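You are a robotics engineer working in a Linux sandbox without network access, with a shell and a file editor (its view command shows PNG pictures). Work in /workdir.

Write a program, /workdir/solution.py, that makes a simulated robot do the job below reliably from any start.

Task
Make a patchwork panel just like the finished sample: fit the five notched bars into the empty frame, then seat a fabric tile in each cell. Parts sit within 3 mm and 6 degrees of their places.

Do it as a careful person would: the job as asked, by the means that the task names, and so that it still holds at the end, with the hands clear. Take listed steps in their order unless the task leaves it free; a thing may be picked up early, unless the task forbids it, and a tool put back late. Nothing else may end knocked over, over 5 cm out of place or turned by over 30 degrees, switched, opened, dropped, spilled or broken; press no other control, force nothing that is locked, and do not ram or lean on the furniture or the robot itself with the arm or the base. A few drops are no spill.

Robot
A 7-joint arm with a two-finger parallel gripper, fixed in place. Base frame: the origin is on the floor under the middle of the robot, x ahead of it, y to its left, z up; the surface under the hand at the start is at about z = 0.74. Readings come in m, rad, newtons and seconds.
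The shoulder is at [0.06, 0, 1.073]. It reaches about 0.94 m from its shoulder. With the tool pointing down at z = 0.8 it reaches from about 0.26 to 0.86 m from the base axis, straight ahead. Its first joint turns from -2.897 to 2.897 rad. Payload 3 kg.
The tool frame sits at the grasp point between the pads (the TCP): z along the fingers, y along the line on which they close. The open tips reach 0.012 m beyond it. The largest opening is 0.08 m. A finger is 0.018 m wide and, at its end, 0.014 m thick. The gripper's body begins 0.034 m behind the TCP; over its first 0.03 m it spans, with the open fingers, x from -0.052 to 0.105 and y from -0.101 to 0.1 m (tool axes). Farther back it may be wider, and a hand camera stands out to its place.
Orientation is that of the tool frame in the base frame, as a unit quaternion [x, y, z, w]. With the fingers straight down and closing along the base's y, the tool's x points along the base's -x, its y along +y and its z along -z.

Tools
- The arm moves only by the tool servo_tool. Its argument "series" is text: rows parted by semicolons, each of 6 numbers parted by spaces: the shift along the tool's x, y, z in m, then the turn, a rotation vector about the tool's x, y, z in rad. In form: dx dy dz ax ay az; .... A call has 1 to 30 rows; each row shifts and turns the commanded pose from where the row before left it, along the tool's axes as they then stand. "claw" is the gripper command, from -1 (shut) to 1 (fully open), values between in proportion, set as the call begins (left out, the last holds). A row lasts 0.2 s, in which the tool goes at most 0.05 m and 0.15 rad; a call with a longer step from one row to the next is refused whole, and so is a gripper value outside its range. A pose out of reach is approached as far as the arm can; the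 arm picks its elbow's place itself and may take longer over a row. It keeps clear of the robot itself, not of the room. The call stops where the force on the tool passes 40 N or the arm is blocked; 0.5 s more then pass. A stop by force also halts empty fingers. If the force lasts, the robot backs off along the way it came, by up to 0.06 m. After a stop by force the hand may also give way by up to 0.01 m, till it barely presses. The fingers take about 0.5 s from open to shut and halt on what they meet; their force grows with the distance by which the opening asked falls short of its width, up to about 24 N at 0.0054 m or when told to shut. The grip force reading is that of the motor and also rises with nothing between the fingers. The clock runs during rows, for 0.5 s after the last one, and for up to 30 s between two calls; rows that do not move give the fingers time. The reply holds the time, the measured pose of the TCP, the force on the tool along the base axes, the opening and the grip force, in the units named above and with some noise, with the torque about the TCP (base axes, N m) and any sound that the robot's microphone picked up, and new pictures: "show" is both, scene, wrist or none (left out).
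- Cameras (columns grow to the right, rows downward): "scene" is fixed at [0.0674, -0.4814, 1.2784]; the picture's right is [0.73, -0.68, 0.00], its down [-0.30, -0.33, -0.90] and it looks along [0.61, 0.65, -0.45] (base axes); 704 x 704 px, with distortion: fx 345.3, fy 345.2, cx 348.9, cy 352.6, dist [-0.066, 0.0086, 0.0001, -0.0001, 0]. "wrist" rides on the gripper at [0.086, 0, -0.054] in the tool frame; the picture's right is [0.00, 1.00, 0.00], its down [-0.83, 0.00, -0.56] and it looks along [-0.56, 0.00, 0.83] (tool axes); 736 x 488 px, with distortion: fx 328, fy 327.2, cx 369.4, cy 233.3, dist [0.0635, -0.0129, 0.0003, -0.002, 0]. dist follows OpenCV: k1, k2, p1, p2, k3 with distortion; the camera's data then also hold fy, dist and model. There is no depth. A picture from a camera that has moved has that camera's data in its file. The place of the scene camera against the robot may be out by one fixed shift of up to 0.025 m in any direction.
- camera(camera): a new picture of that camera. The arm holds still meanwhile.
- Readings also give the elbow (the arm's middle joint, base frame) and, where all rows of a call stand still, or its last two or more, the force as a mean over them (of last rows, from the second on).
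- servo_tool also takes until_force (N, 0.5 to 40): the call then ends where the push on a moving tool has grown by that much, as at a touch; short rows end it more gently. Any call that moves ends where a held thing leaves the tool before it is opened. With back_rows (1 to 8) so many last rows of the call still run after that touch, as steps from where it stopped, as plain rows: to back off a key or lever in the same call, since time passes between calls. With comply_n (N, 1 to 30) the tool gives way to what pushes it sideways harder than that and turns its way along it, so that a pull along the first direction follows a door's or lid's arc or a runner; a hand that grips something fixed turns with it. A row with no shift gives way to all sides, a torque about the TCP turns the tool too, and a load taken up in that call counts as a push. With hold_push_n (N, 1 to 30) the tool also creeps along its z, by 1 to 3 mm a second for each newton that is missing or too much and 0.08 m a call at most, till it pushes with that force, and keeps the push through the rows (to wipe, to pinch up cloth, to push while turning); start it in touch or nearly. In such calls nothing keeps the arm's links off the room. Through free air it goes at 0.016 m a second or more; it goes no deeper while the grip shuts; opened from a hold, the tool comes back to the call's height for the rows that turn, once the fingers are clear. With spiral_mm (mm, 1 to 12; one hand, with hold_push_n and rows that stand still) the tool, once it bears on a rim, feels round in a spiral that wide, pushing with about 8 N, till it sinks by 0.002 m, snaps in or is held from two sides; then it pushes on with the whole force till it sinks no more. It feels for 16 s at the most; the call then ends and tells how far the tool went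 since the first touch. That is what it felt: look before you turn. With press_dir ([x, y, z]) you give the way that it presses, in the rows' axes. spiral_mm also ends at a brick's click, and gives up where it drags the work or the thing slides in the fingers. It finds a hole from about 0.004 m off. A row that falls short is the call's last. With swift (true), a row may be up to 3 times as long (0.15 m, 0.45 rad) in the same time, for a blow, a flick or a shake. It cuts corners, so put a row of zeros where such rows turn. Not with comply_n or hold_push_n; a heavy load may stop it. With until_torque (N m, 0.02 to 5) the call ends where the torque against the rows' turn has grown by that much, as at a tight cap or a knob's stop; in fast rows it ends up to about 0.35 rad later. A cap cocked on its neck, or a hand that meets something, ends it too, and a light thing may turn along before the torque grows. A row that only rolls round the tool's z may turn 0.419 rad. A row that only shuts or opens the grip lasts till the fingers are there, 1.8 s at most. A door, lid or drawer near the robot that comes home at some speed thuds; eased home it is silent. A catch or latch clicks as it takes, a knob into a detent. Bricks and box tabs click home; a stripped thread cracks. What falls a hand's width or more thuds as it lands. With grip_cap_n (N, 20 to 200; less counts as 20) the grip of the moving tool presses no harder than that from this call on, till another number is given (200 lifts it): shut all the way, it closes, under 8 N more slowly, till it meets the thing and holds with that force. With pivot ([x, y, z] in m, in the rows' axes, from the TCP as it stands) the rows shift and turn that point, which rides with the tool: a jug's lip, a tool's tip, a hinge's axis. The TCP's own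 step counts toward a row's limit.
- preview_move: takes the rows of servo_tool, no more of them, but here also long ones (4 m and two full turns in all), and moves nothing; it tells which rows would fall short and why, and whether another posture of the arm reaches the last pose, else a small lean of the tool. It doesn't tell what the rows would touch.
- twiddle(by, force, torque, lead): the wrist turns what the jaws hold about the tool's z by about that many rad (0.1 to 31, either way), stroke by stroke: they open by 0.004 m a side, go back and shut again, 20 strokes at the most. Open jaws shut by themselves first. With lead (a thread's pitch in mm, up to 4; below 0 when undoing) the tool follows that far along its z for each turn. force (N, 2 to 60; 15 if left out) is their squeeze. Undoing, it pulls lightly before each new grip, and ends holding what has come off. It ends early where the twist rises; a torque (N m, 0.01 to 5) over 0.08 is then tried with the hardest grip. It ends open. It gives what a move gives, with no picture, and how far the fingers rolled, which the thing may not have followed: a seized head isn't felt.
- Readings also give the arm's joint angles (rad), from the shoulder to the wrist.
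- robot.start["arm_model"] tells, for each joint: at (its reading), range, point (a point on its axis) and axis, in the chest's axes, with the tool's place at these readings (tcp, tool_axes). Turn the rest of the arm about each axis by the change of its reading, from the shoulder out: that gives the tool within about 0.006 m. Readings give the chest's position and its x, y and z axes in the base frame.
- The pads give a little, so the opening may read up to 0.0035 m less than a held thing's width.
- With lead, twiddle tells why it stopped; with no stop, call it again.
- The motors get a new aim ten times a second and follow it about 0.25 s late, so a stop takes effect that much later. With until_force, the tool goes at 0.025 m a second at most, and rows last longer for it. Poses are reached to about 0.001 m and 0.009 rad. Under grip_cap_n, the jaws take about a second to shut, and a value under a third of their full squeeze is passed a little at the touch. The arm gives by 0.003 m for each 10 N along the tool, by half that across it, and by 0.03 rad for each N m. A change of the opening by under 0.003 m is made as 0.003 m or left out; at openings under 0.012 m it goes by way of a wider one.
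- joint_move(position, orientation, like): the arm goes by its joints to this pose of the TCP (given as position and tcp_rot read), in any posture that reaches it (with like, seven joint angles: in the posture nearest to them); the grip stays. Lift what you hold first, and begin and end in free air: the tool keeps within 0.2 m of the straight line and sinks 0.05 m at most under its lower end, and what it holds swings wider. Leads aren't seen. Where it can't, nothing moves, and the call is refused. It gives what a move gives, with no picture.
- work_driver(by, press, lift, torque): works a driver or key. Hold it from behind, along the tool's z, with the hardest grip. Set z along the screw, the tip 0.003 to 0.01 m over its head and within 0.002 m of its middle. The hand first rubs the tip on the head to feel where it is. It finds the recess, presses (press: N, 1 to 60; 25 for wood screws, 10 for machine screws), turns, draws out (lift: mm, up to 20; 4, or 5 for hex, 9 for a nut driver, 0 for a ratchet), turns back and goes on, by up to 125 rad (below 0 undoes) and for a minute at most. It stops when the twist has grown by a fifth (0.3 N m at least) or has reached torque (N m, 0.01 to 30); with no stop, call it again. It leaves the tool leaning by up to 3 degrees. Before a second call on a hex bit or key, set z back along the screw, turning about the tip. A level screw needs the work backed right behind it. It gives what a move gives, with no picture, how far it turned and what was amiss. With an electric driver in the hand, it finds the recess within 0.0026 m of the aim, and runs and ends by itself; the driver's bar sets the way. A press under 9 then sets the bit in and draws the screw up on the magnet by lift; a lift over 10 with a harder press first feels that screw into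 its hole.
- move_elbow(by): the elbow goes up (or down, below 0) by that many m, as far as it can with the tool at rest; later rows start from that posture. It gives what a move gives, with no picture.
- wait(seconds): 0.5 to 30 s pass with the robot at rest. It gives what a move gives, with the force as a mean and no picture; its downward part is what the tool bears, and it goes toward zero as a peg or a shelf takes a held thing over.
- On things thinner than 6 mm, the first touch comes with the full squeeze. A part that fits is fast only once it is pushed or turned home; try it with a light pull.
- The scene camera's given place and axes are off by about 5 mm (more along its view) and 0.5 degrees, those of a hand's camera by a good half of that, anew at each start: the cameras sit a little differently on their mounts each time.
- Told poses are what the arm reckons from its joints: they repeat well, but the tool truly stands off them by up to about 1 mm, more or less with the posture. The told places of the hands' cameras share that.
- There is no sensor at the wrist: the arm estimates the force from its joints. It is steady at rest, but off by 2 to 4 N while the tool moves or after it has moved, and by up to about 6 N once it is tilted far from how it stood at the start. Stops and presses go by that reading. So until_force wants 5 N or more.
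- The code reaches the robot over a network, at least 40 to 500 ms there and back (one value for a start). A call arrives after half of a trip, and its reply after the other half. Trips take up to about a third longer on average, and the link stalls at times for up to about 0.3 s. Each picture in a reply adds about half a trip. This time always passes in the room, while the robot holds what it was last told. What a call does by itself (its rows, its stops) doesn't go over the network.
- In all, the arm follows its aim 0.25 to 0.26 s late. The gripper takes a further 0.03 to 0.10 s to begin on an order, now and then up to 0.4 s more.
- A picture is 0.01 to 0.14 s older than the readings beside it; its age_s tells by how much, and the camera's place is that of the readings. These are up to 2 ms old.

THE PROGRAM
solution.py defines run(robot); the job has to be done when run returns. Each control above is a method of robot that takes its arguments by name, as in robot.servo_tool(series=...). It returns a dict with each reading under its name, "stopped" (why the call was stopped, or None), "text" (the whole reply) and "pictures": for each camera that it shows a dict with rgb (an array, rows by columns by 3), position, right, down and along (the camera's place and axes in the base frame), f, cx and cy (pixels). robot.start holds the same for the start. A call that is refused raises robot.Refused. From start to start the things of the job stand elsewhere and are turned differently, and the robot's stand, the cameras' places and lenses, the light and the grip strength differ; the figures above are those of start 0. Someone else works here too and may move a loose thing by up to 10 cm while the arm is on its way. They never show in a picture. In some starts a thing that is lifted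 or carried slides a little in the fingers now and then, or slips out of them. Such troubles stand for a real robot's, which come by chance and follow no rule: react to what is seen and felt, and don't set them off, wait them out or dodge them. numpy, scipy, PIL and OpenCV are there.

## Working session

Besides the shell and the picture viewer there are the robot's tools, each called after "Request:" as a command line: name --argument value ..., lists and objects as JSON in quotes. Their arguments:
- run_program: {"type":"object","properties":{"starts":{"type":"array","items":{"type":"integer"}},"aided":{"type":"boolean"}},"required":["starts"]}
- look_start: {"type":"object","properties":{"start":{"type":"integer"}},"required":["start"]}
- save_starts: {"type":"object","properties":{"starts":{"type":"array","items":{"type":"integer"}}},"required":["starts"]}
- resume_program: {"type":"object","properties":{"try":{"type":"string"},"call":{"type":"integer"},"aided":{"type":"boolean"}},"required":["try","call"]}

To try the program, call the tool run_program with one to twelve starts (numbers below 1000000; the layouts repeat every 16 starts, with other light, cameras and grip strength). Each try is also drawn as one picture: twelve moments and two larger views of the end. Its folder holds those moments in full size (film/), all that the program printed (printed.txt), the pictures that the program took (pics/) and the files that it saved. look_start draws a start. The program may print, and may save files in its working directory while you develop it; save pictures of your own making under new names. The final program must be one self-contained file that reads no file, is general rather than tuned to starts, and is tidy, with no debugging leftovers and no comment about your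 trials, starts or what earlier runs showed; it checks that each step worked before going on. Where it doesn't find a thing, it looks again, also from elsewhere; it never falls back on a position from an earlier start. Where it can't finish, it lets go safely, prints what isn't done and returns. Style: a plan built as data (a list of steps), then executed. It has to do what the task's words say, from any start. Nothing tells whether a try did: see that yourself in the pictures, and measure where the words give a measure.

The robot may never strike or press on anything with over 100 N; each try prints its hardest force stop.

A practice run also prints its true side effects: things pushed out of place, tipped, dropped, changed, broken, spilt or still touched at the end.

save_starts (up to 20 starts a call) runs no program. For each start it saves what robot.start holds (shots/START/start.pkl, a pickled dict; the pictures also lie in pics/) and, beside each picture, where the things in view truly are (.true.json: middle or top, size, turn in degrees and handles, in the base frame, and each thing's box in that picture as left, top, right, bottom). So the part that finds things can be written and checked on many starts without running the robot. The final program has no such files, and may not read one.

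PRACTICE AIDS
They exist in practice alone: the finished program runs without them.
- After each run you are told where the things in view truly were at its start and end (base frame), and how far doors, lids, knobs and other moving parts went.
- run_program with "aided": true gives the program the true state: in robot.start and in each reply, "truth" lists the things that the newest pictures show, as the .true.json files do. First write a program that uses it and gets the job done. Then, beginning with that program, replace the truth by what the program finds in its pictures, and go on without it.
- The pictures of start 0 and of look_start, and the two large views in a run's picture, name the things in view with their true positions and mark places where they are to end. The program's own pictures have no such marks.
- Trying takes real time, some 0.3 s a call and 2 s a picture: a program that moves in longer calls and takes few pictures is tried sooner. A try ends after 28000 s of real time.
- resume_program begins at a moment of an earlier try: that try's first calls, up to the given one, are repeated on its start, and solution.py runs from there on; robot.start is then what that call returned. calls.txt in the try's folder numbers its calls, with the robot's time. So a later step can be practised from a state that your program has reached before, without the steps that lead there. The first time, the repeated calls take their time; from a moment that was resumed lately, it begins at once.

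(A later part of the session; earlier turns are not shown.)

```bash
cd /workdir && cat src/h_work.py
```

```text
# ---------------------------------------------------------------------- work

# Poses that show the sample and the whole table: radius, bearing, height, turn, lean.
SURVEY = [(0.47, 38, 1.01, 0, 26), (0.47, 2, 1.01, 0, 26), (0.55, 2, 1.07, 0, -22), (0.47, -34, 1.01, 0, 26),
          (0.67, -32, 1.01, 180, 30), (0.67, -10, 1.01, 180, 30), (0.67, 14, 1.01, 180, 30), (0.67, 38, 1.01, 180, 30)]
# Heights of a part over its seat: just above the lattice, and the most that counts as seated.
MOUTH, PROUD = BAR_HEIGHT + 0.003, 0.003
# Attempts to lower a part in: a nudge (x, y), the force, and the height over its seat at which it may be let go.
INSERTIONS = ((0, 0, 10, 0.004), (0, 0, 10, 0.004), (0.0008, 0, 13, 0.009), (-0.0008, 0, 13, 0.009),
              (0, 0.0008, 16, 0.009), (0, -0.0008, 16, 0.009))
# The most times that parts are handled to get one of them into its seat.
MOVES = 8
# Where to take pictures round a spot, where to look for a lost part, and where (x, y, turn) to set one down.
SCAN_SHIFTS = 0.035 * np.array([(0, 0, 0), (1, 0, 0), (0, 1, 0), (-1, 0, 0), (0, -1, 0)])
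SEARCH_SPOTS = grid((0.42, 0.62, 0.82), np.linspace(-0.35, 0.53, 5))
PARKING_SPOTS = grid(np.arange(0.36, 0.8, 0.025), np.arange(-0.42, 0.43, 0.025), np.radians(range(0, 360, 30)))


class Worker:
    """The eye, the arm and what they know of the table."""

    def __init__(self, robot):
        self.robot, self.arm, self.eye, self.scene = robot, Arm(robot), Eye(robot.start), Scene()
        self.held, self.grip, self.held_is_sure = None, None, False
        self.tried = NOTHING  # the places already chosen for setting the held part down
        self.stock = Counter(("easel", "frame"))

    @property
    def frame(self):
        return self.scene.the("frame")

    def obstacles(self, *left_out):
        return boxes_of(self.scene.besides(*left_out))

    def carried(self):
        load = [self.held.shape.boxes.moved(self.held.pose)] if self.held else []
        return Boxes.joined([hand_boxes(self.arm.width), *load])

    def travel(self, goal):
        self.arm.travel(goal, self.carried(), self.obstacles(), STEADY if self.held else FAST)

    def effort(self, goal, start=None):
        """How much turning and shifting it takes to get to this pose."""
        start = self.arm.aim if start is None else start
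        change = to_polar(goal) - to_polar(start)
        return abs(change[1] + change[3]) + np.linalg.norm(goal[:3, 3] - start[:3, 3]) / 0.3

    # ---- looking

    def picture(self):
        """Take a picture; a held part is measured in it, and then screened off."""
        self.arm.servo([np.zeros(6)], show="wrist")
        view = View(self.arm.reply, self.eye)
        if self.held:
            if not self.holding():
                raise Trouble("the part has slipped out")
            self.held_is_sure = self.measure_held(view)
            view.fingers = Boxes.joined([view.fingers, self.held.shape.boxes.moved(self.held.pose).grown(0.001)])
        return view

    def survey(self):
        views = []
        for radius, bearing, z, turn, lean in SURVEY:
            self.travel(from_polar([radius, np.radians(bearing), z, np.radians(turn), np.radians(lean), 0]))
            views.append(self.picture())
        return views

    def lookouts(self, point, height):
        """Free poses from which the camera, this far above the point, looks down on it."""
        obstacles = self.obstacles()
        for yaw, lean in itertools.product(np.radians(np.arange(0, 360, 30)), np.radians([15, 30])):
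            tool = hand_pose(point, yaw, lean)
            camera = tool @ self.eye.mount
            sight = camera[:3, :3] @ (0, -0.1, 1)
            tool[:3, 3] += point + sight * height / sight[2] - camera[:3, 3]
            if reachable(tool, 0.02) and clearance([tool], self.carried(), obstacles) > 0.02:
                yield tool

    def calibrate(self, views):
        """Look at the frame from all round, to learn how the camera sits on the hand."""
        tools = sorted(self.lookouts(self.frame.pose[:3, 3], 0.19), key=lambda tool: -to_polar(tool)[3])
        views = self.scene.facing(self.frame, views)
        for index in np.linspace(0, len(tools) - 1, min(4, len(tools))).round().astype(int):
            self.travel(tools[index])
            views.append(self.picture())
        calibrate_mount(self.eye, self.frame, views, self.obstacles(self.frame))
        return views

    def explore(self):
        """Find everything on the table."""
        views = self.survey()
        self.eye.learn_tint(views)
        self.scene.bodies.clear()
        for kind in ("easel", "frame"):
            if not self.scene.discover(kind, views):
                raise Trouble(f"the {kind} was not found")
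        views = list(dict.fromkeys(views + self.calibrate(views)))
        self.scene.bodies.clear()
        self.scene.update(views)

    def read_sample(self):
        """Returns {(column, row): (kind of tile, its seat in the frame)}."""
        easel, pattern = self.scene.the("easel"), {}
        for distance, aside in ((0.27, 0), (0.33, 0.05), (0.33, -0.05)):
            self.travel(easel.pose @ hand_pose((0.09 - distance, aside, 0.24), 0, -np.radians(25)))
            view = self.picture()
            fit_pose(easel, view, NOTHING, ANYWHERE / 2, 0.012)
            panel = easel.pose @ PANEL_ON_EASEL
            for cell in itertools.product(range(COLUMNS), range(ROWS)):
                kind, matrix = read_tile(panel @ cell_pose(*cell), [view])
                if kind:
                    pattern.setdefault(cell, (kind, inverse(panel) @ matrix))
            if len(pattern) == COLUMNS * ROWS:
                return pattern
        raise Trouble("the sample could not be read")

    def scan(self, spot):
        """Pictures from as nearly above the spot as the arm gets: one, and four from a little way round it."""
        point = np.r_[spot * min(1, 0.92 / np.linalg.norm(spot)), TABLE_Z]
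        for tool in sorted(self.lookouts(point, 0.23), key=self.effort):
            tools = pose(SCAN_SHIFTS) @ tool
            if all(map(reachable, tools)) and clearance(tools, self.carried(), self.obstacles()) > 0.02:
                views = []
                for stop in tools:
                    self.travel(stop)
                    views.append(self.picture())
                return views
        return []

    def missing(self):
        return self.stock - Counter(body.kind for body in self.scene.bodies)

    def search(self, spot):
        """Look closely round the spot for whatever is missing."""
        views = self.scan(spot)
        if views:
            self.scene.revise(views[:1])
            points = relief(views, spot)
            for kind in self.missing().elements():
                if kind in PART_KINDS and self.scene.all_of("frame"):
                    self.scene.add_any_part(kind, points, views)
            self.scene.add_upright_parts(views[:1])

    def take_stock(self):
        """While anything is missing, look for it: where it was last seen, then all over the table."""
        spots = [self.scene.last_seen[kind] for kind in self.missing() if kind in self.scene.last_seen]
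        for spot in spots:
            if self.missing():
                self.search(spot)
        if self.missing():
            self.scene.update(self.survey())
        for spot in sorted(SEARCH_SPOTS, key=lambda spot: sum(np.linalg.norm(spot - other) for other in spots)):
            if self.missing():
                self.search(spot)

    def measure_held(self, view):
        """Find where the part sits in the fingers now: it may have slid or tipped."""
        part, others = self.held, self.obstacles()
        axes, start = abs(part.pose[:3, :3].T), part.pose
        leeway = np.r_[axes @ (0.005, 0.001, 0.002), axes @ (0.004, 0.05, 0.01)]
        best = (refine_pose(part, [view], others, leeway), part.pose)
        trials = []
        for slide, tip in grid((0, -0.008, 0.008), (0, -0.1, 0.1, -0.2, 0.2, -0.35, 0.35, -0.5, 0.5)):
            if best[0] > 0.8 or (trials and trials[0][1] > 0.85):
                break
            part.pose = twist_pose(np.array([slide, 0, 0, 0, tip, 0])) @ start
            evidence = search_pose(part, [view], others, np.r_[axes @ (0.005, 0.001, 0.006), axes @ (0, 0.06, 0)])
            trials.append((evidence, refine_pose(part, [view], others, leeway), part.pose))
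        found = max(trials, key=lambda trial: trial[0] * trial[1], default=(0, 0, start))
        share, matrix = found[1:] if found[1] > best[0] + 0.15 else best
        part.pose = matrix if share > 0.55 else start
        return share > 0.55

    def measure_frame(self, view):
        """Fit the frame to the picture; returns its pose."""
        frame = Body("frame", self.frame.pose)
        if fit_pose(frame, view, self.obstacles(self.frame), NEAR_TABLE, shift=0.004, turn=0.02) < 0.5:
            self.scene.forget(self.frame)
            raise Trouble("the frame is not where it was")
        self.scene.set_frame(levelled(frame.pose, TABLE_Z))
        return frame.pose

    def sight(self, seat):
        """Measure the held part and the frame in one picture; returns the part's pose and its seat's."""
        view = self.picture()
        if not self.held_is_sure:
            raise Trouble("the part cannot be made out in the fingers")
        return self.held.pose_in(view), self.measure_frame(view) @ seat

    # ---- handling

    def holding(self):
        return self.held is not None and self.arm.opening == 0 and self.arm.width > 0.4 * self.grip.width

    def pick(self, part, grip):
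        """Take the part and lift it."""
        arm = self.arm
        self.travel(raised(part.pose @ grip.before, HOVER + 0.01))
        arm.set_opening(grip.opening)
        view = self.picture()
        if not self.scene.measure(part, view):
            self.scene.forget(part)
            raise Trouble("the part is not where it was")
        self.scene.update([view], part)
        if part not in self.scene.bodies or shortfall(part, grip, self.obstacles(part)) > 0.001:
            raise Trouble("there is no room for the fingers")
        arm.move(raised(part.pose @ grip.before, 0.024), rest=1)
        arm.settle(raised(part.pose @ grip.before, 0.024))
        if arm.follow([raised(arm.aim, -0.024)], SLOW, until_force=10):
            arm.set_opening(0)
        if arm.opening or not 0.75 * grip.width < arm.width < max(1.42 * grip.width, BAR_HEIGHT):
            arm.set_opening(grip.opening)
            arm.move(raised(arm.aim, HOVER), pace=SLOW)
            self.scene.forget(part)
            raise Trouble("the fingers did not close on the part")
        part.pose, part.held, self.held, self.grip = inverse(grip.after), True, part, grip
        self.tried = NOTHING
        arm.move(raised(arm.aim, 0.012), pace=SLOW)
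        arm.move(raised(arm.aim, HOVER - 0.012), pace=STEADY)
        self.picture()

    def let_go(self, opening):
        """Open the fingers and rise clear of the part; returns it."""
        self.arm.unload()
        part, self.held = self.held, None
        part.pose, part.held = self.arm.tool @ part.pose, False
        self.arm.set_opening(opening)
        self.arm.move(raised(self.arm.aim, 0.012), pace=SLOW)
        self.arm.move(raised(self.arm.aim, HOVER), pace=STEADY)
        return part

    def spread(self):
        return min(self.arm.width + 0.016, FULL_OPENING)

    def parking_places(self, rest, obstacles, next_grips):
        """Free places within easy reach for the held part to lie like this, the handiest first."""
        part = self.held
        heading = yaw_of(self.arm.aim @ part.pose @ inverse(rest))
        places = [flat_pose(x, y, TABLE_Z, heading + turn) @ rest
                  for x, y, turn in PARKING_SPOTS if 0.36 < np.hypot(x - SHOULDER[0], y) < 0.72]
        for place in sorted(places, key=lambda place: self.effort(place @ inverse(part.pose))):
            lacking = (shortfall(Body(part.kind, place), grip, obstacles.grown(0.005)) for grip in next_grips)
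            if self.can_park(place, obstacles) and not min(lacking, default=0):
                yield place

    def can_park(self, place, obstacles):
        """Whether there is room for the part and the hand, now and when the part is to be righted."""
        part, tool = Body(self.held.kind, place), place @ inverse(self.held.pose)
        boxes, in_reach = boxes_of([part]), [reachable(place @ grip.before) for grip in righting_grips(part)]
        return (boxes.lattice()[..., 0].min() > 0.3 and reachable(tool) and boxes.gaps(obstacles).min(initial=1) > 0.028
                and hand_boxes(self.spread()).moved(tool).gaps(obstacles).min(initial=1) > 0.008
                and sum(in_reach) >= min(len(in_reach), 2))

    def park(self, keep_free=NOTHING, leans=(), next_grips=()):
        """Set the held part down on a free spot of the table, where one of the next grips can take it."""
        part, arm = self.held, self.arm
        rest = resting_pose(part, arm.aim, leans)
        for _ in range(3):
            taken = Boxes.joined([self.obstacles(), keep_free, self.tried])
            place = next(self.parking_places(rest, taken, next_grips), None)
            if place is None:
                break
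            self.tried = Boxes.joined([self.tried, part.shape.boxes.moved(place)])
            self.travel(raised(place @ inverse(part.pose), HOVER))
            self.scene.update([self.picture()])
            if self.can_park(place, self.obstacles()):
                tool = place @ inverse(part.pose)
                arm.move(raised(tool, 0.015 if self.held_is_sure else 0.035), pace=STEADY)
                arm.lower(tool[2, 3] - 0.0015, 6, CREEP)
                self.let_go(self.spread()).pose = place
                if part.is_astray or not self.held_is_sure:
                    self.scene.forget(part)
                    self.take_stock()
                return
        raise Trouble("there is no free spot for the part")

    def tumble(self):
        """Tip the held tile over as far as the hand can lean, and set it down to fall on its next face."""
        self.park(leans=np.radians(range(66, 30, -2)))

    def stand_up(self, cradle, hand):
        """Roll the held bar a quarter turn in strokes; a slot of the rack holds it while the hand goes back."""
        def has_rolled():
            return abs(arm.width - width) > 0.004

        arm, width, level = self.arm, self.arm.width, cradle @ hand
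        self.travel(raised(level, HOVER))
        for angle in STROKE * np.arange(1, 6):
            tool = cradle @ pose((0, 0.002 * np.sin(2 * angle), 0)) @ rolled(STROKE) @ hand
            arm.move(raised(level, 0.012), raised(tool, 0.012), pace=STEADY)
            arm.lower(tool[2, 3] - 0.003, 5)
            if has_rolled():
                arm.move(raised(tool, 0.012), raised(level, 0.012), pace=STEADY)
                arm.lower(level[2, 3] - 0.003, 5)
                break
            arm.set_opening(CRADLE_OPENING)
            arm.move(level, pace=STEADY, rest=1)
            arm.set_opening(0)
            if has_rolled():
                break
        self.scene.forget(self.let_go(CRADLE_OPENING))
        self.take_stock()

    def way_in(self, part, seat):
        """The best grip and turn of the seat by which the part can be fitted from where it lies, if any."""
        obstacles = self.obstacles(part)
        for grips in fitting_grips(part):
            ways = []
            for grip, turn in itertools.product(grips, symmetries(part.kind)):
                start, end = part.pose @ grip.before, self.frame.pose @ seat @ turn @ grip.after
                if reachable(end) and not shortfall(part, grip, obstacles):
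                    height = release_height(part, end, obstacles)
                    if height < BAR_HEIGHT - 0.0025:
                        ways.append((500 * height + self.effort(start) + self.effort(end, start), grip, seat @ turn))
            if ways:
                return min(ways, key=lambda way: way[0])[1:]
        return None

    def loose_parts(self, *left_out):
        return [body for body in self.scene.besides(*left_out) if body.kind in PART_KINDS and body.seat is None]

    def move_aside(self, part, keep_free=NOTHING, next_grips=()):
        """Bring the part to a free spot; returns False if there is no way to take it."""
        grip = fetching_grip(part, self.obstacles(part))
        if grip:
            self.pick(part, grip)
            self.park(keep_free, next_grips=next_grips)
        return grip is not None

    def make_room(self, part):
        """Move a loose part that keeps the fingers from this one; returns False if that is not what hinders them."""
        loose = self.loose_parts(part)
        grip = fetching_grip(part, self.obstacles(part, *loose))
        return any(self.move_aside(body, hand_boxes(grip.opening).moved(part.pose @ grip.before).grown(0.03))
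                   for body in loose if grip and shortfall(part, grip, boxes_of([body])))

    def draw_in(self, part, bar):
        """Draw the part toward the robot with the held bar, and put the bar down again."""
        stroke = raking_stroke(part, bar, self.obstacles(part))
        if stroke:
            self.travel(raised(stroke[0], HOVER))
            self.arm.follow(stroke, SLOW, until_force=10)
            part.pose = pose(self.arm.aim[:3, 3] - stroke[0][:3, 3]) @ part.pose
            self.scene.forget(part)
            self.arm.move(raised(self.arm.aim, HOVER), pace=STEADY)
        self.park()
        self.take_stock()

    def rake(self, part):
        """Do the next thing toward raking in a part that is out of reach; returns False if there is none."""
        def would_do(bar):
            return raking_stroke(part, Body(bar.kind, inverse(stick_grips(bar)[0].after)), self.obstacles(part, bar))

        bars = [bar for bar in self.loose_parts(part) if bar.is_bar and not bar.is_astray and would_do(bar)]
        bars.sort(key=lambda bar: radius_of(bar.pose))
        for bar in bars:
            for grip in stick_grips(bar):
                if not shortfall(bar, grip, self.obstacles(bar)):
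                    self.pick(bar, grip)
                    self.draw_in(part, bar)
                    return True
        return any(self.move_aside(bar, next_grips=stick_grips(bar)) for bar in bars)

    def fetch(self, part):
        """Do the next thing toward getting the part to a handy spot; returns False if there is none."""
        return self.move_aside(part) or self.make_room(part) or self.rake(part)

    def gather(self):
        """Bring in the parts that the upright hand cannot reach, while there are still bars to rake with."""
        for _ in range(sum(self.stock.values())):
            far = [part for part in self.loose_parts() if radius_of(part.pose) > UPRIGHT_REACH]
            if not any(map(self.fetch, sorted(far, key=lambda part: radius_of(part.pose)))):
                break

    def turn_up(self, part):
        """Do the next thing toward righting an overturned part; returns False if there is none."""
        grips = [grip for grip in righting_grips(part) if not shortfall(part, grip, self.obstacles(part))]
        if grips and not part.is_bar:
            self.pick(part, grips[0])
            self.tumble()
            return True
        loose, options = self.loose_parts(part), []
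        for grip, rack in itertools.product(grips, self.scene.all_of("rack")):
            for cradle, hand, space in cradles(rack, part, grip, self.obstacles(part, *loose)):
                in_the_way = [body for body in loose if boxes_of([body]).gaps(space).min() < 0.002]
                options.append((in_the_way, grip, cradle, hand, space))
        for in_the_way, grip, cradle, hand, space in sorted(options, key=lambda option: len(option[0])):
            if not in_the_way:
                self.pick(part, grip)
                self.stand_up(cradle, hand)
            if not in_the_way or self.move_aside(in_the_way[0], space):
                return True
        return False

    def line_up(self, seat):
        """Bring the held part to just above its seat."""
        arm = self.arm
        for gain in (1, 0.7, 0.6, 0.5, 0.5, 0.5):
            actual, wanted = self.sight(seat)
            aside, heights = misfit(self.held, actual, raised(wanted, MOUTH))
            if aside < 0.0006 and abs(heights).max() < 0.002:
                break
            step = twist_pose(gain * pose_twist(inverse(actual) @ raised(wanted, MOUTH)))
            arm.move(arm.aim @ self.held.pose @ step @ inverse(self.held.pose), pace=SLOW, until_force=10)

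    def insert(self, seat):
        """Lower the held part into its seat as far as the fingers can follow, and let go."""
        part, arm = self.held, self.arm
        self.travel(raised(self.frame.pose @ seat @ inverse(part.pose), HOVER - FRAME_FLOOR))
        for x, y, force, entered in INSERTIONS:
            self.line_up(seat @ pose((x, y, 0)))
            above, tool = arm.aim, self.frame.pose @ seat @ inverse(part.pose)
            height = release_height(part, tool, self.obstacles())
            arm.lower(tool[2, 3] + height, force)
            if arm.tool[2, 3] - tool[2, 3] < max(height + 0.0012, entered) or not self.holding():
                self.let_go(release_opening(part)).seat = seat
                self.scene.set_frame(self.frame.pose)
                return
            arm.move(above, pace=SLOW)
        raise Trouble("the part does not go in")

    def press(self, part):
        """Press the part home with the shut fingers, rubbing if need be, and feel that it is level."""
        arm, top = self.arm, BAR_HEIGHT if part.is_bar else TILE_HEIGHT
        tool = hand_pose(part.pose[:3, 3] + (top + FINGER_TIP) * UP, yaw_of(arm.aim @ DOWN))
        arm.set_opening(0)
        arm.move(raised(tool, 0.02), pace=STEADY)
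        arm.follow([raised(tool, -0.005)], TOUCH, until_force=9)
        if arm.tool[2, 3] - tool[2, 3] > PROUD:
            arm.lower(tool[2, 3] - 0.005, 9)
        if arm.tool[2, 3] - tool[2, 3] > PROUD:
            circle = [arm.aim @ pose((0.002 * np.cos(angle), 0.002 * np.sin(angle), 0))
                      for angle in np.arange(0, 4 * np.pi, 0.69)]
            arm.follow([*circle, arm.aim], SLOW, hold_push_n=8)
        proud = arm.tool[2, 3] - tool[2, 3]
        arm.aim = arm.tool
        arm.move(raised(tool, HOVER), pace=STEADY)
        if abs(proud) > PROUD:
            self.scene.forget(part)
            raise Trouble(f"the part is not seated: it is {proud * 1000:.0f} mm off in height")

    def recover(self):
        """After trouble: find whatever has gone astray, and get the hand free."""
        if self.held and not self.holding():
            part, self.held = self.held, None
            part.pose = self.arm.tool @ part.pose
            self.scene.forget(part)
        self.arm.rise(self.carried(), self.obstacles())
        self.take_stock()
        if self.held:
            self.park()

    def next_part(self, kind):
        """A part that lies on top of something comes first, then the handiest one of this kind."""
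        on_top = [part for part in self.loose_parts()
                  if part.is_astray and (part.pose @ next(footings(part))[0])[2, 3] > TABLE_Z + 0.0025]
        parts = on_top or [part for part in self.loose_parts() if part.kind == kind]
        if not parts:
            raise Trouble("no such part is in sight")
        return min(parts, key=lambda part: (part.is_astray, radius_of(part.pose)))

    def claim(self, part, kind, seat, slack):
        """Take a part that has fallen into its own seat as placed; returns whether it has."""
        for turn in symmetries(kind):
            aside, heights = misfit(part, part.pose, self.frame.pose @ seat @ turn)
            if part.kind == kind and aside < slack and heights.mean() < slack:
                part.seat, part.is_astray = seat @ turn, False
                self.scene.set_frame(self.frame.pose)
        return part.seat is not None

    def fit(self, kind, seat):
        """Put a part of this kind into this seat of the frame."""
        for _ in range(MOVES):
            part = self.next_part(kind)
            if self.claim(part, kind, seat, PROUD):
                return self.press(part)
            way = None if part.is_astray else self.way_in(part, seat)
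            if way:
                self.pick(part, way[0])
                self.insert(way[1])
                return self.press(part)
            if not (self.turn_up(part) or self.fetch(part)):
                if self.claim(part, kind, seat, BAR_HEIGHT):
                    return self.press(part)
                self.scene.forget(part)
                raise Trouble("the part cannot be taken where it lies")
        raise Trouble("the part cannot be brought to its seat")

    def is_filled(self, seat):
        return any(body.seat is not None and np.allclose(body.seat[:3, 3], seat[:3, 3]) for body in self.scene.bodies)

    def inspect(self):
        """Look down on the panel, and forget each tile that no view shows in its cell the right way round."""
        doubtful = [tile for tile in self.scene.all_of(*TILE_KINDS) if tile.seat is not None]
        for tool in sorted(self.lookouts(self.frame.pose[:3, 3], 0.26), key=self.effort)[:15:5]:
            if doubtful:
                self.travel(tool)
                view = self.picture()
                self.measure_frame(view)
                doubtful = [tile for tile in doubtful if not looks_right(tile, view, NOTHING)]
        for tile in doubtful:
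            self.scene.forget(tile)

    def withdraw(self):
        """Put down whatever is held, and lift the hand clear."""
        try:
            if self.holding():
                self.park()
        except (Trouble, self.robot.Refused):
            self.arm.follow([raised(self.arm.aim, TABLE_Z - self.arm.aim[2, 3])], SLOW, until_force=8)
            self.arm.set_opening(self.spread())
        self.arm.follow([raised(self.arm.aim, max(TABLE_Z + 0.15 - self.arm.aim[2, 3], 0))], STEADY)
```

```bash
cd /workdir && cat src/g_grips.py src/i_plan.py
```

```text
# --------------------------------------------------------------------- grips

# A way to take a part: the tool's pose seen from the part before and after the jaws close
# (they may draw the part in and turn it), how far they open, and the width that they meet.
Grip = namedtuple("Grip", "before after opening width")
HOVER, RUN_UP = 0.05, 0.008
# Rolling a bar upright: the turn of one stroke, the TCP over the bar's axis, and how far the fingers open.
STROKE, CRADLE_GRIP, CRADLE_OPENING = np.radians(30), 0.008 * UP, 0.024


def release_opening(part):
    return part.size[1] + (0.01 if part.is_bar else 0.0055)


def turns(count):
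    return [flat_pose(0, 0, 0, 2 * np.pi * k / count) for k in range(count)]


def symmetries(kind):
    """The turns after which a part looks as before."""
    return turns(2 if kind in BAR_LENGTH else 1 if kind == "two-colour" else 4)


def fitting_grips(part):
    """Upright grips by which the part can go straight into the frame, the safest first."""
    places = {"long": [(0, 0, 0.015)], "short": [(-0.005, 0, 0.015)]}.get(part.kind, [(0, 0, 0.02), (0, 0, 0.0265)])
    for place, room in itertools.product(places, (0.016, 0.008)):
        hands = [turn @ hand_pose(place, 0) for turn in turns(2 if part.is_bar else 4)]
        yield [Grip(hand, hand, part.size[1] + room, part.size[1]) for hand in hands]


def righting_grips(part):
    """Grips by which an overturned part can be brought a quarter turn nearer to upright."""
    for footing, size in footings(part):
        top = footing[2, :3]
        if part.is_bar:
            hand = footing @ hand_pose(UP * (size[2] + 0.0058), 0)
        else:
            hand = footing @ hand_pose(UP * size[2] / 2, 0, np.radians(-23)) @ pose(-0.005 * UP)
        if top[2] < 0.5 and (part.is_bar or top[0] + top[2] < -0.5):
            yield Grip(hand, hand, size[1] + 0.016, size[1])


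def cradles(rack, bar, grip, obstacles):
    """Ways to roll the bar's top upward in a slot of the rack: the bar's axis, the tool over it, the space taken."""
    boxes = hand_boxes(CRADLE_OPENING)
    load = Boxes.joined([boxes, bar.shape.boxes.moved(inverse(grip.after))])
    hands = [hand_pose(CRADLE_GRIP, yaw) for yaw in (0, np.pi) if np.cos(yaw) * grip.after[2, 1] > -0.5]
    for slot, turn, hand in itertools.product(range(-2, 3), turns(2), hands):
        cradle = rack.pose @ flat_pose(0, slot * RACK_PITCH, RAIL_TOP + 0.004) @ turn
        tools = [cradle @ rolled(angle) @ hand for angle in (0, STROKE)]
        if all(map(reachable, tools)) and clearance([raised(tool, 0.005) for tool in tools], boxes, obstacles) > 0.001:
            yield cradle, hand, Boxes.joined([load.moved(tool) for tool in tools])


def free_grip(part, footing, size, options):
    """The grip with these options (each from -1 to 1), and how far its fingers reach down the part's sides.

    The options: where along the part, how far off its middle, how high, how
    narrow an opening, and the hand's swing, lean and roll against the part.
    """
    limits = (size[0] / 2 - 0.011, 0.026, 0.6 * size[2], 0.009, 0.85, 0.9, 0.5)
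    place, drag, lift, pinch, swing, lean, roll = options * limits
    opening = min(size[1] + 0.016 - pinch + 0.04 * abs(swing) + 2 * abs(drag), FULL_OPENING)
    tips = 0.0016 + lift + 0.009 * abs(np.sin(lean)) + (opening / 2 + 0.014) * abs(np.sin(roll))
    height, stays_askew = (tips + size[2]) / 2, not part.is_bar
    shaft = pose(UP * ((height - tips) / np.cos(lean) / np.cos(roll) - FINGER_TIP))
    before = hand_pose((place - drag * np.sin(swing), drag * np.cos(swing), height), swing, lean, roll)
    after = hand_pose((place, 0, height), stays_askew * swing, lean, stays_askew * roll)
    bite = size[2] - tips - (size[1] / 2 + abs(drag)) * abs(np.sin(roll))
    return Grip(footing @ before @ shaft, footing @ after @ shaft, opening, size[1]), bite


def shortfall(part, grip, obstacles):
    """How much reach or room is lacking for the open fingers, and for the part to follow them as they close."""
    tool = part.pose @ grip.before
    if not reachable(tool, 0):
        return 0.05
    between = Boxes.spanning([(-0.009, 0.009, -grip.opening / 2, grip.opening / 2, 0, FINGER_TIP)])
    hand = Boxes.joined([hand_boxes(grip.opening), between])
    margins = [spare_reach(tool) - SPARE_REACH,
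               finger_boxes(grip.opening).moved(grip.before).gaps(part.shape.boxes).min() - 0.002,
               clearance([tool, raised(tool, 0.025)], hand, obstacles) - 0.0015]
    shift = tool @ inverse(grip.after) - part.pose
    rest, *sweep = (part.shape.boxes.moved(part.pose + share * shift) for share in np.linspace(0, 1, 5))
    margins.append(Boxes.joined(sweep).gaps(obstacles).min(initial=1) - rest.gaps(obstacles).min(initial=0) + 0.0015)
    return -np.minimum(margins, 0).sum()


def fetching_grip(part, obstacles):
    """The least awkward grip for a part that lies far off, askew or hemmed in, or None."""
    def cost(options, footing, size):
        grip, bite = free_grip(part, footing, size, options)
        when_level = HAND.moved(inverse(footing) @ grip.after).lattice()[..., 2].min()
        tool = part.pose @ grip.before
        margins = [bite - 0.28 * size[2], when_level - 0.007, spare_reach(tool) - SPARE_REACH,
                   wrist_place(tool)[0] - LEAST_SPAN - SPARE_REACH]
        lack = -np.minimum(margins, 0).sum()
        lack = lack + 0.05 if lack else shortfall(part, grip, obstacles)
        awkwardness = abs(options - (0, 0, 0.25, 0, 0, 0, 0)) @ (1, 0.7, 0.7, 0.3, 3, 0.8, 1.5)
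        return awkwardness + 2000 * lack + 10 * (lack > 0)

    obstacles, found = obstacles.near(part.pose[:3, 3], 0.3), []
    for seed, (population, good_enough) in enumerate([(6, 2), (10, 3), *[(10, 10)] * 4]):
        for footing in footings(part):
            best = differential_evolution(cost, [(-1, 1), (-1, 1), (0, 1), (0, 1), *[(-1, 1)] * 3], footing,
                                          popsize=population, maxiter=8 * population, seed=seed, polish=False)
            found.append((best.fun, free_grip(part, *footing, best.x)[0]))
        least, grip = min(found, key=lambda item: item[0])
        if least < good_enough:
            return grip
    return None


def stick_grips(bar):
    """Grips at either end of a bar, with the fingers pointing along it, by which it serves as a stick."""
    hands = [turn @ hand_pose((bar.size[0] / 2 - 0.006, 0, 0.018), 0, np.radians(38)) for turn in turns(2)]
    return [Grip(hand, hand, BAR_WIDTH + 0.016, BAR_WIDTH) for hand in hands]


def raking_stroke(part, stick, obstacles):
    """The tool's first and last pose as a held stick, sloping down over the part, draws it nearer; or None."""
    tip = max((stick.pose @ turn @ pose((stick.size[0] / 2, 0, 0)) for turn in turns(2)), key=lambda end: end[2, 3])
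    load = Boxes.joined([hand_boxes(BAR_WIDTH), stick.shape.boxes.moved(stick.pose)])
    (footing, size), boxes, strokes = next(footings(part)), boxes_of([part]), []
    least_gap, hook = boxes.gaps(obstacles).min(initial=0.015) - 0.001, min(size[2] / 2, 0.009)
    for turn, slope in itertools.product(turns(4 if part.is_bar else 8), np.radians([36, 30, 24, 18])):
        facing = part.pose @ footing @ turn
        beyond = boxes.moved(inverse(facing)).lattice()[..., 0].max() + RUN_UP + hook / np.tan(slope)
        start = facing @ twist_pose(np.array([beyond, 0, size[2] - hook, 0, slope, 0])) @ inverse(tip)
        for pull in np.arange(0, 0.12, 0.005) if reachable(start, 0.006) else []:
            end, shift = pose(-pull * facing[:3, 0]) @ start, pose(min(RUN_UP - pull, 0) * facing[:3, 0])
            if clearance([end], load, obstacles) < 0.003 or boxes.moved(shift).gaps(obstacles).min() < least_gap:
                break
            gain = radius_of(part.pose) - radius_of(shift @ part.pose)
            if gain > 0.012:
                strokes.append((gain + 0.15 * slope, start, end))
    return max(strokes, key=lambda stroke: stroke[0])[1:] if strokes else None


def resting_pose(part, tool, leans):
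    """How to set a held part down so that the hand stays off the table.

    Best with one of these leans of the hand, else flat on a lower face, else as it hangs.
    """
    tipped = [hand_pose((0, 0, 0), 0, lean) @ part.pose for lean in leans]
    flat = [inverse(next(footings(Body(part.kind, hand @ part.pose)))[0]) for hand in (tool, DOWN)]
    for matrix in (*tipped, *flat, DOWN @ part.pose):
        rest = raised(matrix, -part.shape.boxes.moved(matrix).lattice()[..., 2].min())
        if HAND.moved(rest @ inverse(part.pose)).lattice()[..., 2].min() > 0.005:
            break
    return rest


def release_height(part, tool, obstacles):
    """How far above the tool's pose the fingers have room to open; high up a narrower margin has to do."""
    boxes = hand_boxes(release_opening(part))
    return next((height for height in np.arange(0, 0.03, 0.0005)
                 if clearance([raised(tool, height)], boxes, obstacles) > (0.0018 if height < 0.01 else 0.0008)), 0.03)


# ---------------------------------------------------------------------- plan

Step = namedtuple("Step", "name kind seat")
ATTEMPTS, ROUNDS = 12, 3


def make_plan(pattern):
    """Long bars, short bars across them, then the tiles, in an order that leaves the fingers room."""
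    plan = [Step(f"long bar {n}", "long", flat_pose(0, y, FRAME_FLOOR))
            for n, y in enumerate(lattice_lines(ROWS), 1)]
    plan += [Step(f"short bar {n}", "short", flat_pose(x, 0, FRAME_FLOOR, QUARTER))
             for n, x in enumerate(lattice_lines(COLUMNS), 1)]
    for column, row in sorted(pattern, key=lambda cell: (cell[1] % 2, cell[0] % 2)):
        kind, seat = pattern[column, row]
        plan.append(Step(f"{kind} tile in row {row + 1}, column {column + 1}", kind, seat))
    return plan


def persist(worker, name, action, *arguments):
    """Do the action, and after any trouble set things straight and try again."""
    for attempt in range(ATTEMPTS):
        try:
            if attempt:
                worker.recover()
            return action(*arguments)
        except (Trouble, worker.robot.Refused) as trouble:
            print(f"{name}: {trouble}")
    raise Trouble(f"gave up on {name}")


def still_to_do(worker, plan):
    return [step for step in plan if not worker.is_filled(step.seat)]


def execute(worker, plan):
    """Carry out the steps, check the panel, and go over again what the check finds wanting."""
    worker.stock.update(step.kind for step in plan)
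    for _ in range(ROUNDS):
        persist(worker, "counting the parts", worker.take_stock)
        persist(worker, "gathering far parts", worker.gather)
        for step in still_to_do(worker, plan):
            persist(worker, step.name, worker.fit, step.kind, step.seat)
        persist(worker, "checking the panel", worker.inspect)
        if not still_to_do(worker, plan):
            return
    raise Trouble("the panel does not match the sample")


def run(robot):
    worker, plan = Worker(robot), []
    try:
        persist(worker, "finding the parts", worker.explore)
        plan = make_plan(persist(worker, "reading the sample", worker.read_sample))
        execute(worker, plan)
        print("The panel is finished.")
    except Trouble as trouble:
        undone = ", ".join(step.name for step in still_to_do(worker, plan)) if plan else "the whole panel"
        print(f"Stopped: {trouble}. Not done: {undone or 'the last check'}.")
        worker.withdraw()
```

```bash
cd /workdir && cat src/e_find.py src/e_stray.py src/e_table.py
```

```text
# ------------------------------------------------------------ finding things

def likeness(*materials, partly=()):
    """For each material, how much it speaks for a probe's being in the right place."""
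    scores = np.zeros(HIDDEN + 1)
    scores[list(partly)], scores[list(materials)], scores[HIDDEN] = 0.6, 1.0, 0.55
    return scores


def outline_points(length, width, z, count):
    share = np.linspace(-0.5, 0.5, count)
    return np.r_[grid(share * length, (-width / 2, width / 2), z),
                 grid((-length / 2, length / 2), share[1:-1] * width, z)]


class Template:
    """Groups of probe points on and around a thing, each with the materials that it should show.

    It is tried at the given yaws and spacing wherever one of the seed
    materials shows, and counts as found from the accepted score on.
    """

    def __init__(self, groups, yaws, step, seeds, accept, leeway=ON_TABLE):
        self.yaws, self.step, self.seeds, self.accept, self.leeway = yaws, step, seeds, accept, leeway
        self.yaw_step = yaws[1] - yaws[0]
        self.points = np.concatenate([points for points, _ in groups])
        self.likeness = np.concatenate([np.tile(scores, (len(points), 1)) for points, scores in groups])
        self.weights = np.concatenate([np.full(len(points), 1 / len(points)) for points, _ in groups])

    def scores(self, view, materials, places, stride=1):
        """How well the thing would fit the picture at each place (x, y, yaw), from 0 to 1."""
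        x, y, z = self.points[::stride].T
        c, s = np.cos(places[:, 2:]), np.sin(places[:, 2:])
        points = np.stack(np.broadcast_arrays(places[:, :1] + c * x - s * y, places[:, 1:2] + s * x + c * y,
                                              TABLE_Z + z), -1)
        matches = self.likeness[::stride][np.arange(len(x)), view.sample(materials, points)]
        return matches @ self.weights[::stride] / self.weights[::stride].sum()

    def best_place(self, view, screens):
        """The best score in this view, with its pose."""
        materials = view.materials(screens)
        spots = grid(np.arange(0.15, 1.05, self.step), np.arange(-0.8, 0.8, self.step), [TABLE_Z + self.points[0, 2]])
        spots = spots[view.faces(spots) | (self.seeds is None)]
        spots = spots[np.isin(view.sample(materials, spots), self.seeds or range(HIDDEN))]
        if not len(spots):
            return 0.0, np.eye(4)
        places = np.c_[np.repeat(spots[:, :2], len(self.yaws), 0), np.tile(self.yaws, len(spots))]
        for stride, keep in ((13, 3000), (1, 1)):
            scores = np.concatenate([self.scores(view, materials, part, stride)
                                     for part in np.array_split(places, 1 + len(places) // 20000)])
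            places = places[np.argsort(-scores)[:keep]]
        places = places + grid(*[np.linspace(-1, 1, 9)] * 3) * (self.step, self.step, self.yaw_step)
        scores = self.scores(view, materials, places)
        x, y, yaw = places[scores > scores.max() - 0.004].mean(0)
        return scores.max(), flat_pose(x, y, TABLE_Z, yaw)


def cell_pose(column, row):
    """A tile's place, seen from the frame."""
    return flat_pose((column - (COLUMNS - 1) / 2) * PITCH, (row - (ROWS - 1) / 2) * PITCH, FRAME_FLOOR)


def make_templates():
    bare, dark, wood = likeness(TABLE), likeness(DARK, partly=[WOOD, CREAM]), likeness(WOOD, partly=[DARK, CREAM])
    fabric, solid = likeness(RED, YELLOW, BLUE, CREAM, partly=[WOOD, DARK, OTHER]), likeness(*range(DARK, HIDDEN))
    half_turn, across = np.radians(np.arange(-90, 90, 6)), np.linspace(-0.5, 0.5, 5)
    rim = outline_points(FRAME_LENGTH - 0.014, FRAME_WIDTH - 0.014, [FRAME_HEIGHT], 14)
    cells = np.concatenate([apply(cell_pose(*cell), grid((-0.012, 0.012), (-0.012, 0.012), [TILE_BROW]))
                            for cell in grid(range(COLUMNS), range(ROWS))])
    templates = {
        "easel": Template([(apply(PANEL_ON_EASEL, cells), fabric),
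                           (apply(PANEL_ON_EASEL, rim[rim[:, 1] > -0.08]), dark),
                           (grid([0.008], np.linspace(-0.11, 0.11, 12), [0.035]), wood),
                           (apply(PANEL_ON_EASEL, grid(lattice_lines(COLUMNS), across * 0.1, [FRAME_HEIGHT])), wood)],
                          np.radians(np.arange(-60, 61, 6)), 0.012, None, 0.8, ANYWHERE / 2),
        "frame": Template([(cells, solid), (rim, dark),
                           (outline_points(FRAME_LENGTH + 0.04, FRAME_WIDTH + 0.04, [0.012], 12), bare)],
                          half_turn, 0.01, list(range(DARK, HIDDEN)), 0.83, NEAR_TABLE),
        "rack": Template([(grid(across * 0.1, across * 0.15, [RACK_PLATE]), wood),
                          (outline_points(RACK_WIDTH - 0.008, RACK_LENGTH - 0.008, [RACK_PLATE], 12), wood),
                          (outline_points(RACK_WIDTH + 0.03, RACK_LENGTH + 0.03, [0.01], 12), bare)],
                         half_turn, 0.008, [WOOD, DARK], 0.8)}
    tile = Template([(outline_points(0.043, 0.043, (0.002, 0.02), 4), fabric),
                     (grid(across * 0.03, across * 0.03, [TILE_BROW]), fabric),
                     (outline_points(0.078, 0.078, [0.012], 6), bare)],
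                    np.radians(np.arange(-45, 45, 10)), 0.005, [RED, YELLOW, BLUE, CREAM], 0.8)
    for kind, length in BAR_LENGTH.items():
        along = np.linspace(-0.48, 0.48, 20) * length
        ends = grid((-1, 1), (-1, 0, 1), [1]) * (length / 2, 0.002, 0.006)
        templates[kind] = Template([(grid(along, [0], (0.004, 0.007)), wood), (ends * (0.95, 1, 1), wood),
                                    (grid(along, (-0.018, 0.018), [0.007]), bare), (ends * (1.15, 1, 1), bare)],
                                   np.radians(np.arange(-90, 90, 2.5)), 0.004, [WOOD], 0.8, NEAR_TABLE)
    return {**templates, **dict.fromkeys(TILE_KINDS, tile)}


TEMPLATES = make_templates()


def read_tile(matrix, views, screens=NOTHING):
    """The kind of the tile at this pose and the pose turned to suit it, or (None, pose)."""
    spots = grid(*[np.linspace(-0.019, 0.019, 10)] * 2, [TILE_BROW + 0.001])
    seen = np.array([view.sample(view.materials(screens), apply(matrix, spots)) for view in views])
    visible = (seen != HIDDEN).sum(0)
    if (visible > 0).mean() < 0.7:
        return None, matrix
    spots, seen, visible = spots[visible > 0], seen[:, visible > 0], visible[visible > 0]
    red, yellow, blue, pale = (np.isin(seen, materials).sum(0) / visible
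                               for materials in (RED, YELLOW, BLUE, (CREAM, WOOD, DARK, OTHER)))
    scores = [(share.mean(), kind, 0) for share, kind in zip((red, yellow, blue), TILE_KINDS)]
    for turns in range(4):
        side = spots @ flat_pose(0, 0, 0, turns * QUARTER)[:3, :3] @ (1, 1, 0)
        scores.append((min(blue[side > 0.002].mean(), pale[side < -0.002].mean()), "two-colour", turns))
    score, kind, turns = max(scores)
    return (kind if score > 0.5 else None), matrix @ flat_pose(0, 0, 0, turns * QUARTER)


def looks_right(body, view, screens):
    """Edges alone do not tell one tile from another, nor a bar from one that lies a notch farther on."""
    if body.kind in TILE_KINDS:
        kind, matrix = read_tile(body.pose, [view])
        return kind == body.kind and np.allclose(matrix, body.pose)
    if not body.is_bar:
        return True
    along = np.arange(-0.16, 0.16, 0.001)
    lines = apply(body.pose, grid((-0.016, 0, 0.016), along, [0.7 * BAR_HEIGHT])[:, [1, 0, 2]])
    left, middle, right = view.sample(view.materials(screens), lines).reshape(3, -1)
    beyond, strip = abs(along) - body.size[0] / 2, (middle == WOOD) & (left == TABLE) & (right == TABLE)
    return np.sum(middle[beyond < -0.002] == TABLE) < 6 and np.sum(strip[abs(beyond - 0.025) < 0.01]) < 12


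def bounds_of(bodies):
    """Few boxes that cover the bodies, to screen them off in a picture."""
    groups = []
    for body in bodies:
        boxes = body.shape.boxes
        if body.kind != "easel":
            corners = boxes.lattice().reshape(-1, 3)
            boxes = Boxes.spanning(np.c_[corners.min(0), corners.max(0)])
        groups.append(boxes.moved(body.pose).grown(0.002))
    return Boxes.joined(groups)


# ---------------------------------------------------- parts that have fallen

LEAST_POINTS = 150


def relief(views, spot):
    """Points on what stands round the spot, found by sweeping a plane upward.

    The first view is the middle one; of two opposite views the better match
    counts, since a point may be hidden from one of them.
    """
    def picture(view, points):
        pixels = np.float32(view.project(points)).reshape(len(steps), len(steps), 2)
        return cv2.remap(np.log(view.image + 20), pixels, None, cv2.INTER_LINEAR)

    def on_rays(heights):
        return ground + (eye - ground) * np.reshape(heights, (-1, 1)) / (eye[2] - TABLE_Z)

    steps, heights = np.arange(-0.18, 0.18, 0.0012), np.arange(0, 0.085, 0.0015)
    ground, eye = grid(spot[0] + steps, spot[1] + steps, [TABLE_Z]), views[0].camera[:3, 3]
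    reference, costs = picture(views[0], ground), []
    for height in heights:
        differences = [picture(view, on_rays(height)) - reference for view in views[1:]]
        errors = [cv2.blur(abs(change - 0.7 * cv2.blur(change, (9, 9))).sum(2), (5, 5)) for change in differences]
        costs.append((np.minimum(errors[0], errors[2]) + np.minimum(errors[1], errors[3])).ravel())
    costs = np.array(costs)
    best, materials = costs.argmin(0), views[0].sample(views[0].materials(NOTHING), ground)
    rival = np.where(abs(heights[:, None] - heights[best]) > 0.007, costs, np.inf).min(0)
    sure = (costs.min(0) < 0.7 * rival) & (materials != TABLE) & (materials != HIDDEN)
    return on_rays(heights[best])[sure]


def bar_guesses(bar, points):
    """Poses for the bar's middle on the line that runs through the most points, at any roll."""
    length, random = bar.size[0], np.random.default_rng(0)
    lines = [np.linalg.norm(np.cross(points - a, unit(b - a)), axis=1) < 0.008
             for a, b in random.choice(points, (300, 2))]
    points = points[max(lines, key=lambda line: line.sum() * (not line.all()))]
    middle = points.mean(0)
    along = np.linalg.svd(points - middle, full_matrices=False)[2][0]
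    across = unit(np.cross(UP, along))
    low, high = np.percentile((points - middle) @ along, (0.5, 99.5))
    places = [(low + high) / 2] if abs(high - low - length) < 0.02 else [low + length / 2, high - length / 2]
    return [pose(middle + place * along - 0.004 * UP, np.c_[along, across, np.cross(along, across)]) @ rolled(roll)
            for place in places for roll in np.radians(range(0, 360, 30))]


def tile_guesses(tile, points, eye):
    """Poses for the tile's middle that lay its surface through the densest clump of points, top toward the eye."""
    block, points = Boxes.spanning(np.outer(tile.size, (-0.5, 0.5))), points[::1 + len(points) // 1000]
    points = points[max((np.linalg.norm(points - point, axis=1) < 0.045 for point in points), key=np.sum)]
    found, kept = [], []
    for turn in Rotation.from_euler("ZY", grid(range(0, 360, 30), (10, 50, 80)), degrees=True).as_matrix():
        start = pose(np.median(points, 0) - 0.6 * UP * (abs(turn[2]) @ block.half[0]), turn)
        fit = least_squares(lambda twist: block.moved(start @ twist_pose(twist)).distances(points), np.zeros(6),
                            x_scale=np.repeat((0.01, 0.3), 3), loss="cauchy", f_scale=0.0015, max_nfev=25)
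        found.append((fit.cost, start @ twist_pose(fit.x)))
    for _, matrix in sorted(found, key=lambda item: item[0]):
        if all(abs(block.moved(other).distances(block.moved(matrix).lattice()[0])).max() > 0.004 for other in kept):
            kept.append(matrix if apply(inverse(matrix), eye)[2] > 0 else matrix @ rolled(np.pi))
    return kept[:8]


def locate(kind, points, views, screens):
    """A part of this kind that explains the points and the pictures, however it lies, or None."""
    points = points[(screens.distances(points) > 0.005) & (points[:, 2] > TABLE_Z + 0.004)]
    if len(points) < LEAST_POINTS:
        return None
    part, rated = Body(kind, np.eye(4)), []
    spans = np.array([0.015, 0.004, 0.004, 0.25, 0.03, 0.03] if part.is_bar else [0.003] * 3 + [0.07] * 3)
    for guess in bar_guesses(part, points) if part.is_bar else tile_guesses(part, points, views[0].camera[:3, 3]):
        part.pose = guess @ inverse(part.middle)
        evidence = search_pose(part, views, screens, spans)
        share, explained = refine_pose(part, views, screens, spans), np.sum(boxes_of([part]).distances(points) < 0.004)
        if evidence > 0 and share > 0.65 and explained > LEAST_POINTS:
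            rated.append((explained * share ** 3 * evidence ** 0.6, part.pose))
    if not rated:
        return None
    part.pose = max(rated, key=lambda item: item[0])[1]
    if not part.is_bar:
        top, part.pose = read_tile(part.pose, views)
        part.kind = top or kind
        if not top:
            part.pose = part.pose @ part.middle @ rolled(np.pi) @ inverse(part.middle)
    return part


# ------------------------------------------------------------ the work table

class Scene:
    """What stands on the table, kept up to date from each look at it."""

    def __init__(self):
        self.bodies, self.last_seen = [], {}

    def all_of(self, *kinds):
        return [body for body in self.bodies if body.kind in kinds]

    def the(self, kind):
        for body in self.all_of(kind):
            return body
        raise Trouble(f"the {kind} is not in sight")

    def besides(self, *bodies):
        return [body for body in self.bodies if body not in bodies]

    def forget(self, body):
        """Stop believing where the body is, so that it will be looked for again."""
        self.bodies.remove(body)
        self.last_seen[body.kind] = body.xy

    def update(self, views, *measured):
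        self.revise(views, *measured)
        self.add_upright_parts(views)

    def revise(self, views, *measured):
        """Measure the known things again, forget those that have left, and find the large ones."""
        for body in self.besides(*measured):
            if body.seat is None and not body.held and not self.confirm(body, views):
                self.forget(body)
        for kind in ("easel", "frame", "rack"):
            if not self.all_of(kind):
                if kind == "rack":
                    self.bodies = [body for body in self.bodies if not body.is_racked]
                self.discover(kind, views)
        for frame in self.all_of("frame"):
            self.set_frame(frame.pose)

    def add_upright_parts(self, views):
        for rack in self.all_of("rack"):
            for slot in range(-2, 3):
                self.read_slot(rack, slot, views)
        for kind in (*BAR_LENGTH, TILE_KINDS[0]):
            while self.discover(kind, views):
                pass

    def add_any_part(self, kind, points, views):
        """Add a part of this kind that shows in the relief, however it lies."""
        part = locate(kind, points, views, boxes_of(self.bodies))
        if part:
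            in_rack = part.is_bar and any(abs(wrap(yaw_of(part.pose) - yaw_of(rack.pose), np.pi)) < 0.03
                                          and np.linalg.norm(part.xy - rack.xy) < RACK_LENGTH / 2
                                          for rack in self.all_of("rack"))
            footing = next(footings(part))[0]
            level = levelled(part.pose @ footing, TABLE_Z + in_rack * RACK_SEAT) @ inverse(footing)
            is_level = tilt_of(part.pose @ footing) < 0.2 and abs(misfit(part, part.pose, level)[1]).max() < 0.003
            part.pose, part.is_astray = level if is_level else part.pose, not is_level or footing[2, 2] < 0.5
            self.bodies.append(part)

    def set_frame(self, matrix):
        """Move the frame, with the parts in it, to this pose; it looks the same from both ends."""
        placed = [body for body in self.bodies if body.seat is not None]
        if placed and abs(wrap(yaw_of(matrix @ placed[0].seat) - yaw_of(placed[0].pose))) > QUARTER:
            matrix = matrix @ flat_pose(0, 0, 0, np.pi)
        self.the("frame").pose = matrix
        for body in placed:
            body.pose = matrix @ body.seat

    def facing(self, body, views, least=0.5):
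        """The views that show much of the body from a useful side, the best one first."""
        points, rated = apply(body.pose, body.shape.point), []
        screens = boxes_of([easel for easel in self.all_of("easel") if easel is not body])
        for view in views:
            share = view.shows(points, screens).mean()
            if share > least and (body.kind == "easel" or view.faces(body.pose[:3, 3])):
                rated.append((np.linalg.norm(view.camera[:3, 3] - body.pose[:3, 3]) / share ** 2, view))
        return [view for _, view in sorted(rated, key=lambda item: item[0])]

    def measure(self, body, view):
        """Fit the body to the picture; returns whether it is there."""
        others = [other for other in self.besides(body) if not other.held]
        if body.is_astray:
            trial = Body(body.kind, body.pose)
            search_pose(trial, [view], boxes_of(others), np.repeat([0.002, 0.02], 3))
            return refine_pose(trial, [view], boxes_of(others), np.repeat([0.002, 0.03], 3)) > 0.6
        for slide in (0, 0.04, -0.04, 0.08, -0.08) if body.is_bar else [0]:
            trial = Body(body.kind, body.pose @ pose((slide, 0, 0)))
            for along in (0.02, 0.012) if body.is_bar else [0.005]:
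                search_pose(trial, [view], boxes_of(others), np.array([along, 0.005, 0, 0, 0, 0.05]))
            if (refine_pose(trial, [view], boxes_of(others), TEMPLATES[body.kind].leeway) > 0.6
                    and looks_right(trial, view, bounds_of(others))):
                body.pose = levelled(trial.pose, body.pose[2, 3])
                return True
        return False

    def confirm(self, body, views):
        """False if the pictures show that the body is not where it was."""
        if body.kind == "easel":
            return True
        for view in self.facing(body, views, 0.9)[:1]:
            return self.measure(body, view)
        inside = body.shape.boxes.moved(body.pose).grown(-0.003).lattice(3).reshape(-1, 3)
        seen = np.concatenate([view.sample(view.materials(NOTHING), inside) for view in views])
        return np.sum(seen == TABLE) < 0.3 * np.sum(seen != HIDDEN) + 5

    def discover(self, kind, views):
        """Add the thing of this kind that best explains what is left in the pictures."""
        known = [body for body in self.bodies if not body.held and (kind != "frame" or body.seat is None)]
        template, screens = TEMPLATES[kind], bounds_of(known)
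        accept = 0.92 if len(self.all_of(kind)) >= BAR_COUNT.get(kind, np.inf) else template.accept
        for _ in range(3):
            score, matrix = max((template.best_place(view, screens) for view in views), key=lambda found: found[0])
            if score < accept:
                break
            body, others = Body(kind, matrix), boxes_of(known)
            near, share = self.facing(body, views), 0.0
            for view in near[:3]:
                body.pose = matrix
                share = fit_pose(body, view, others, template.leeway, max(template.step, 0.008), template.yaw_step)
                if share > 0.5:
                    break
            if share > 0.5 and kind in TILE_KINDS:
                body.kind, body.pose = read_tile(body.pose, near[:2])
            if share > 0.5 and body.kind:
                body.pose = levelled(body.pose, TABLE_Z)
                self.bodies.append(body)
                return True
            screens = Boxes.joined([screens, bounds_of([Body(kind, matrix)])])
        return False

    def read_slot(self, rack, slot, views):
        """Tell from how far wood runs along a slot of the rack whether a new bar lies in it."""
        seat, views = rack.pose @ flat_pose(0, slot * RACK_PITCH, RACK_SEAT), self.facing(rack, views)
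        if any(not bar.held and np.linalg.norm(bar.xy - seat[:2, 3]) < RACK_PITCH / 2
               for bar in self.all_of(*BAR_LENGTH)):
            return
        outward, ends = np.arange(0.07, 0.15, 0.001), {}
        for view, side in itertools.product(views, (-1, 1)):
            seen = view.sample(view.materials(NOTHING), apply(seat, grid(side * outward, [0], [BAR_HEIGHT / 2])))
            beyond = np.argmax(~np.isin(seen, (WOOD, DARK, CREAM)))
            if seen[beyond] in (TABLE, OTHER):
                ends[side] = min(ends.get(side, 1), outward[beyond])
        length = 2 * np.mean(list(ends.values())) if ends else 0
        if length > BAR_LENGTH["short"] - 0.004:
            bar = Body("long" if length > BAR_LENGTH["long"] - 0.01 else "short", seat)
            views, others = self.facing(bar, views)[:1], boxes_of(self.bodies)
            if views:
                search_pose(bar, views, others, np.array([0.015, 0.002, 0, 0, 0, 0]))
                if refine_pose(bar, views, others, ON_TABLE) > 0.5:
                    self.bodies.append(bar)
```

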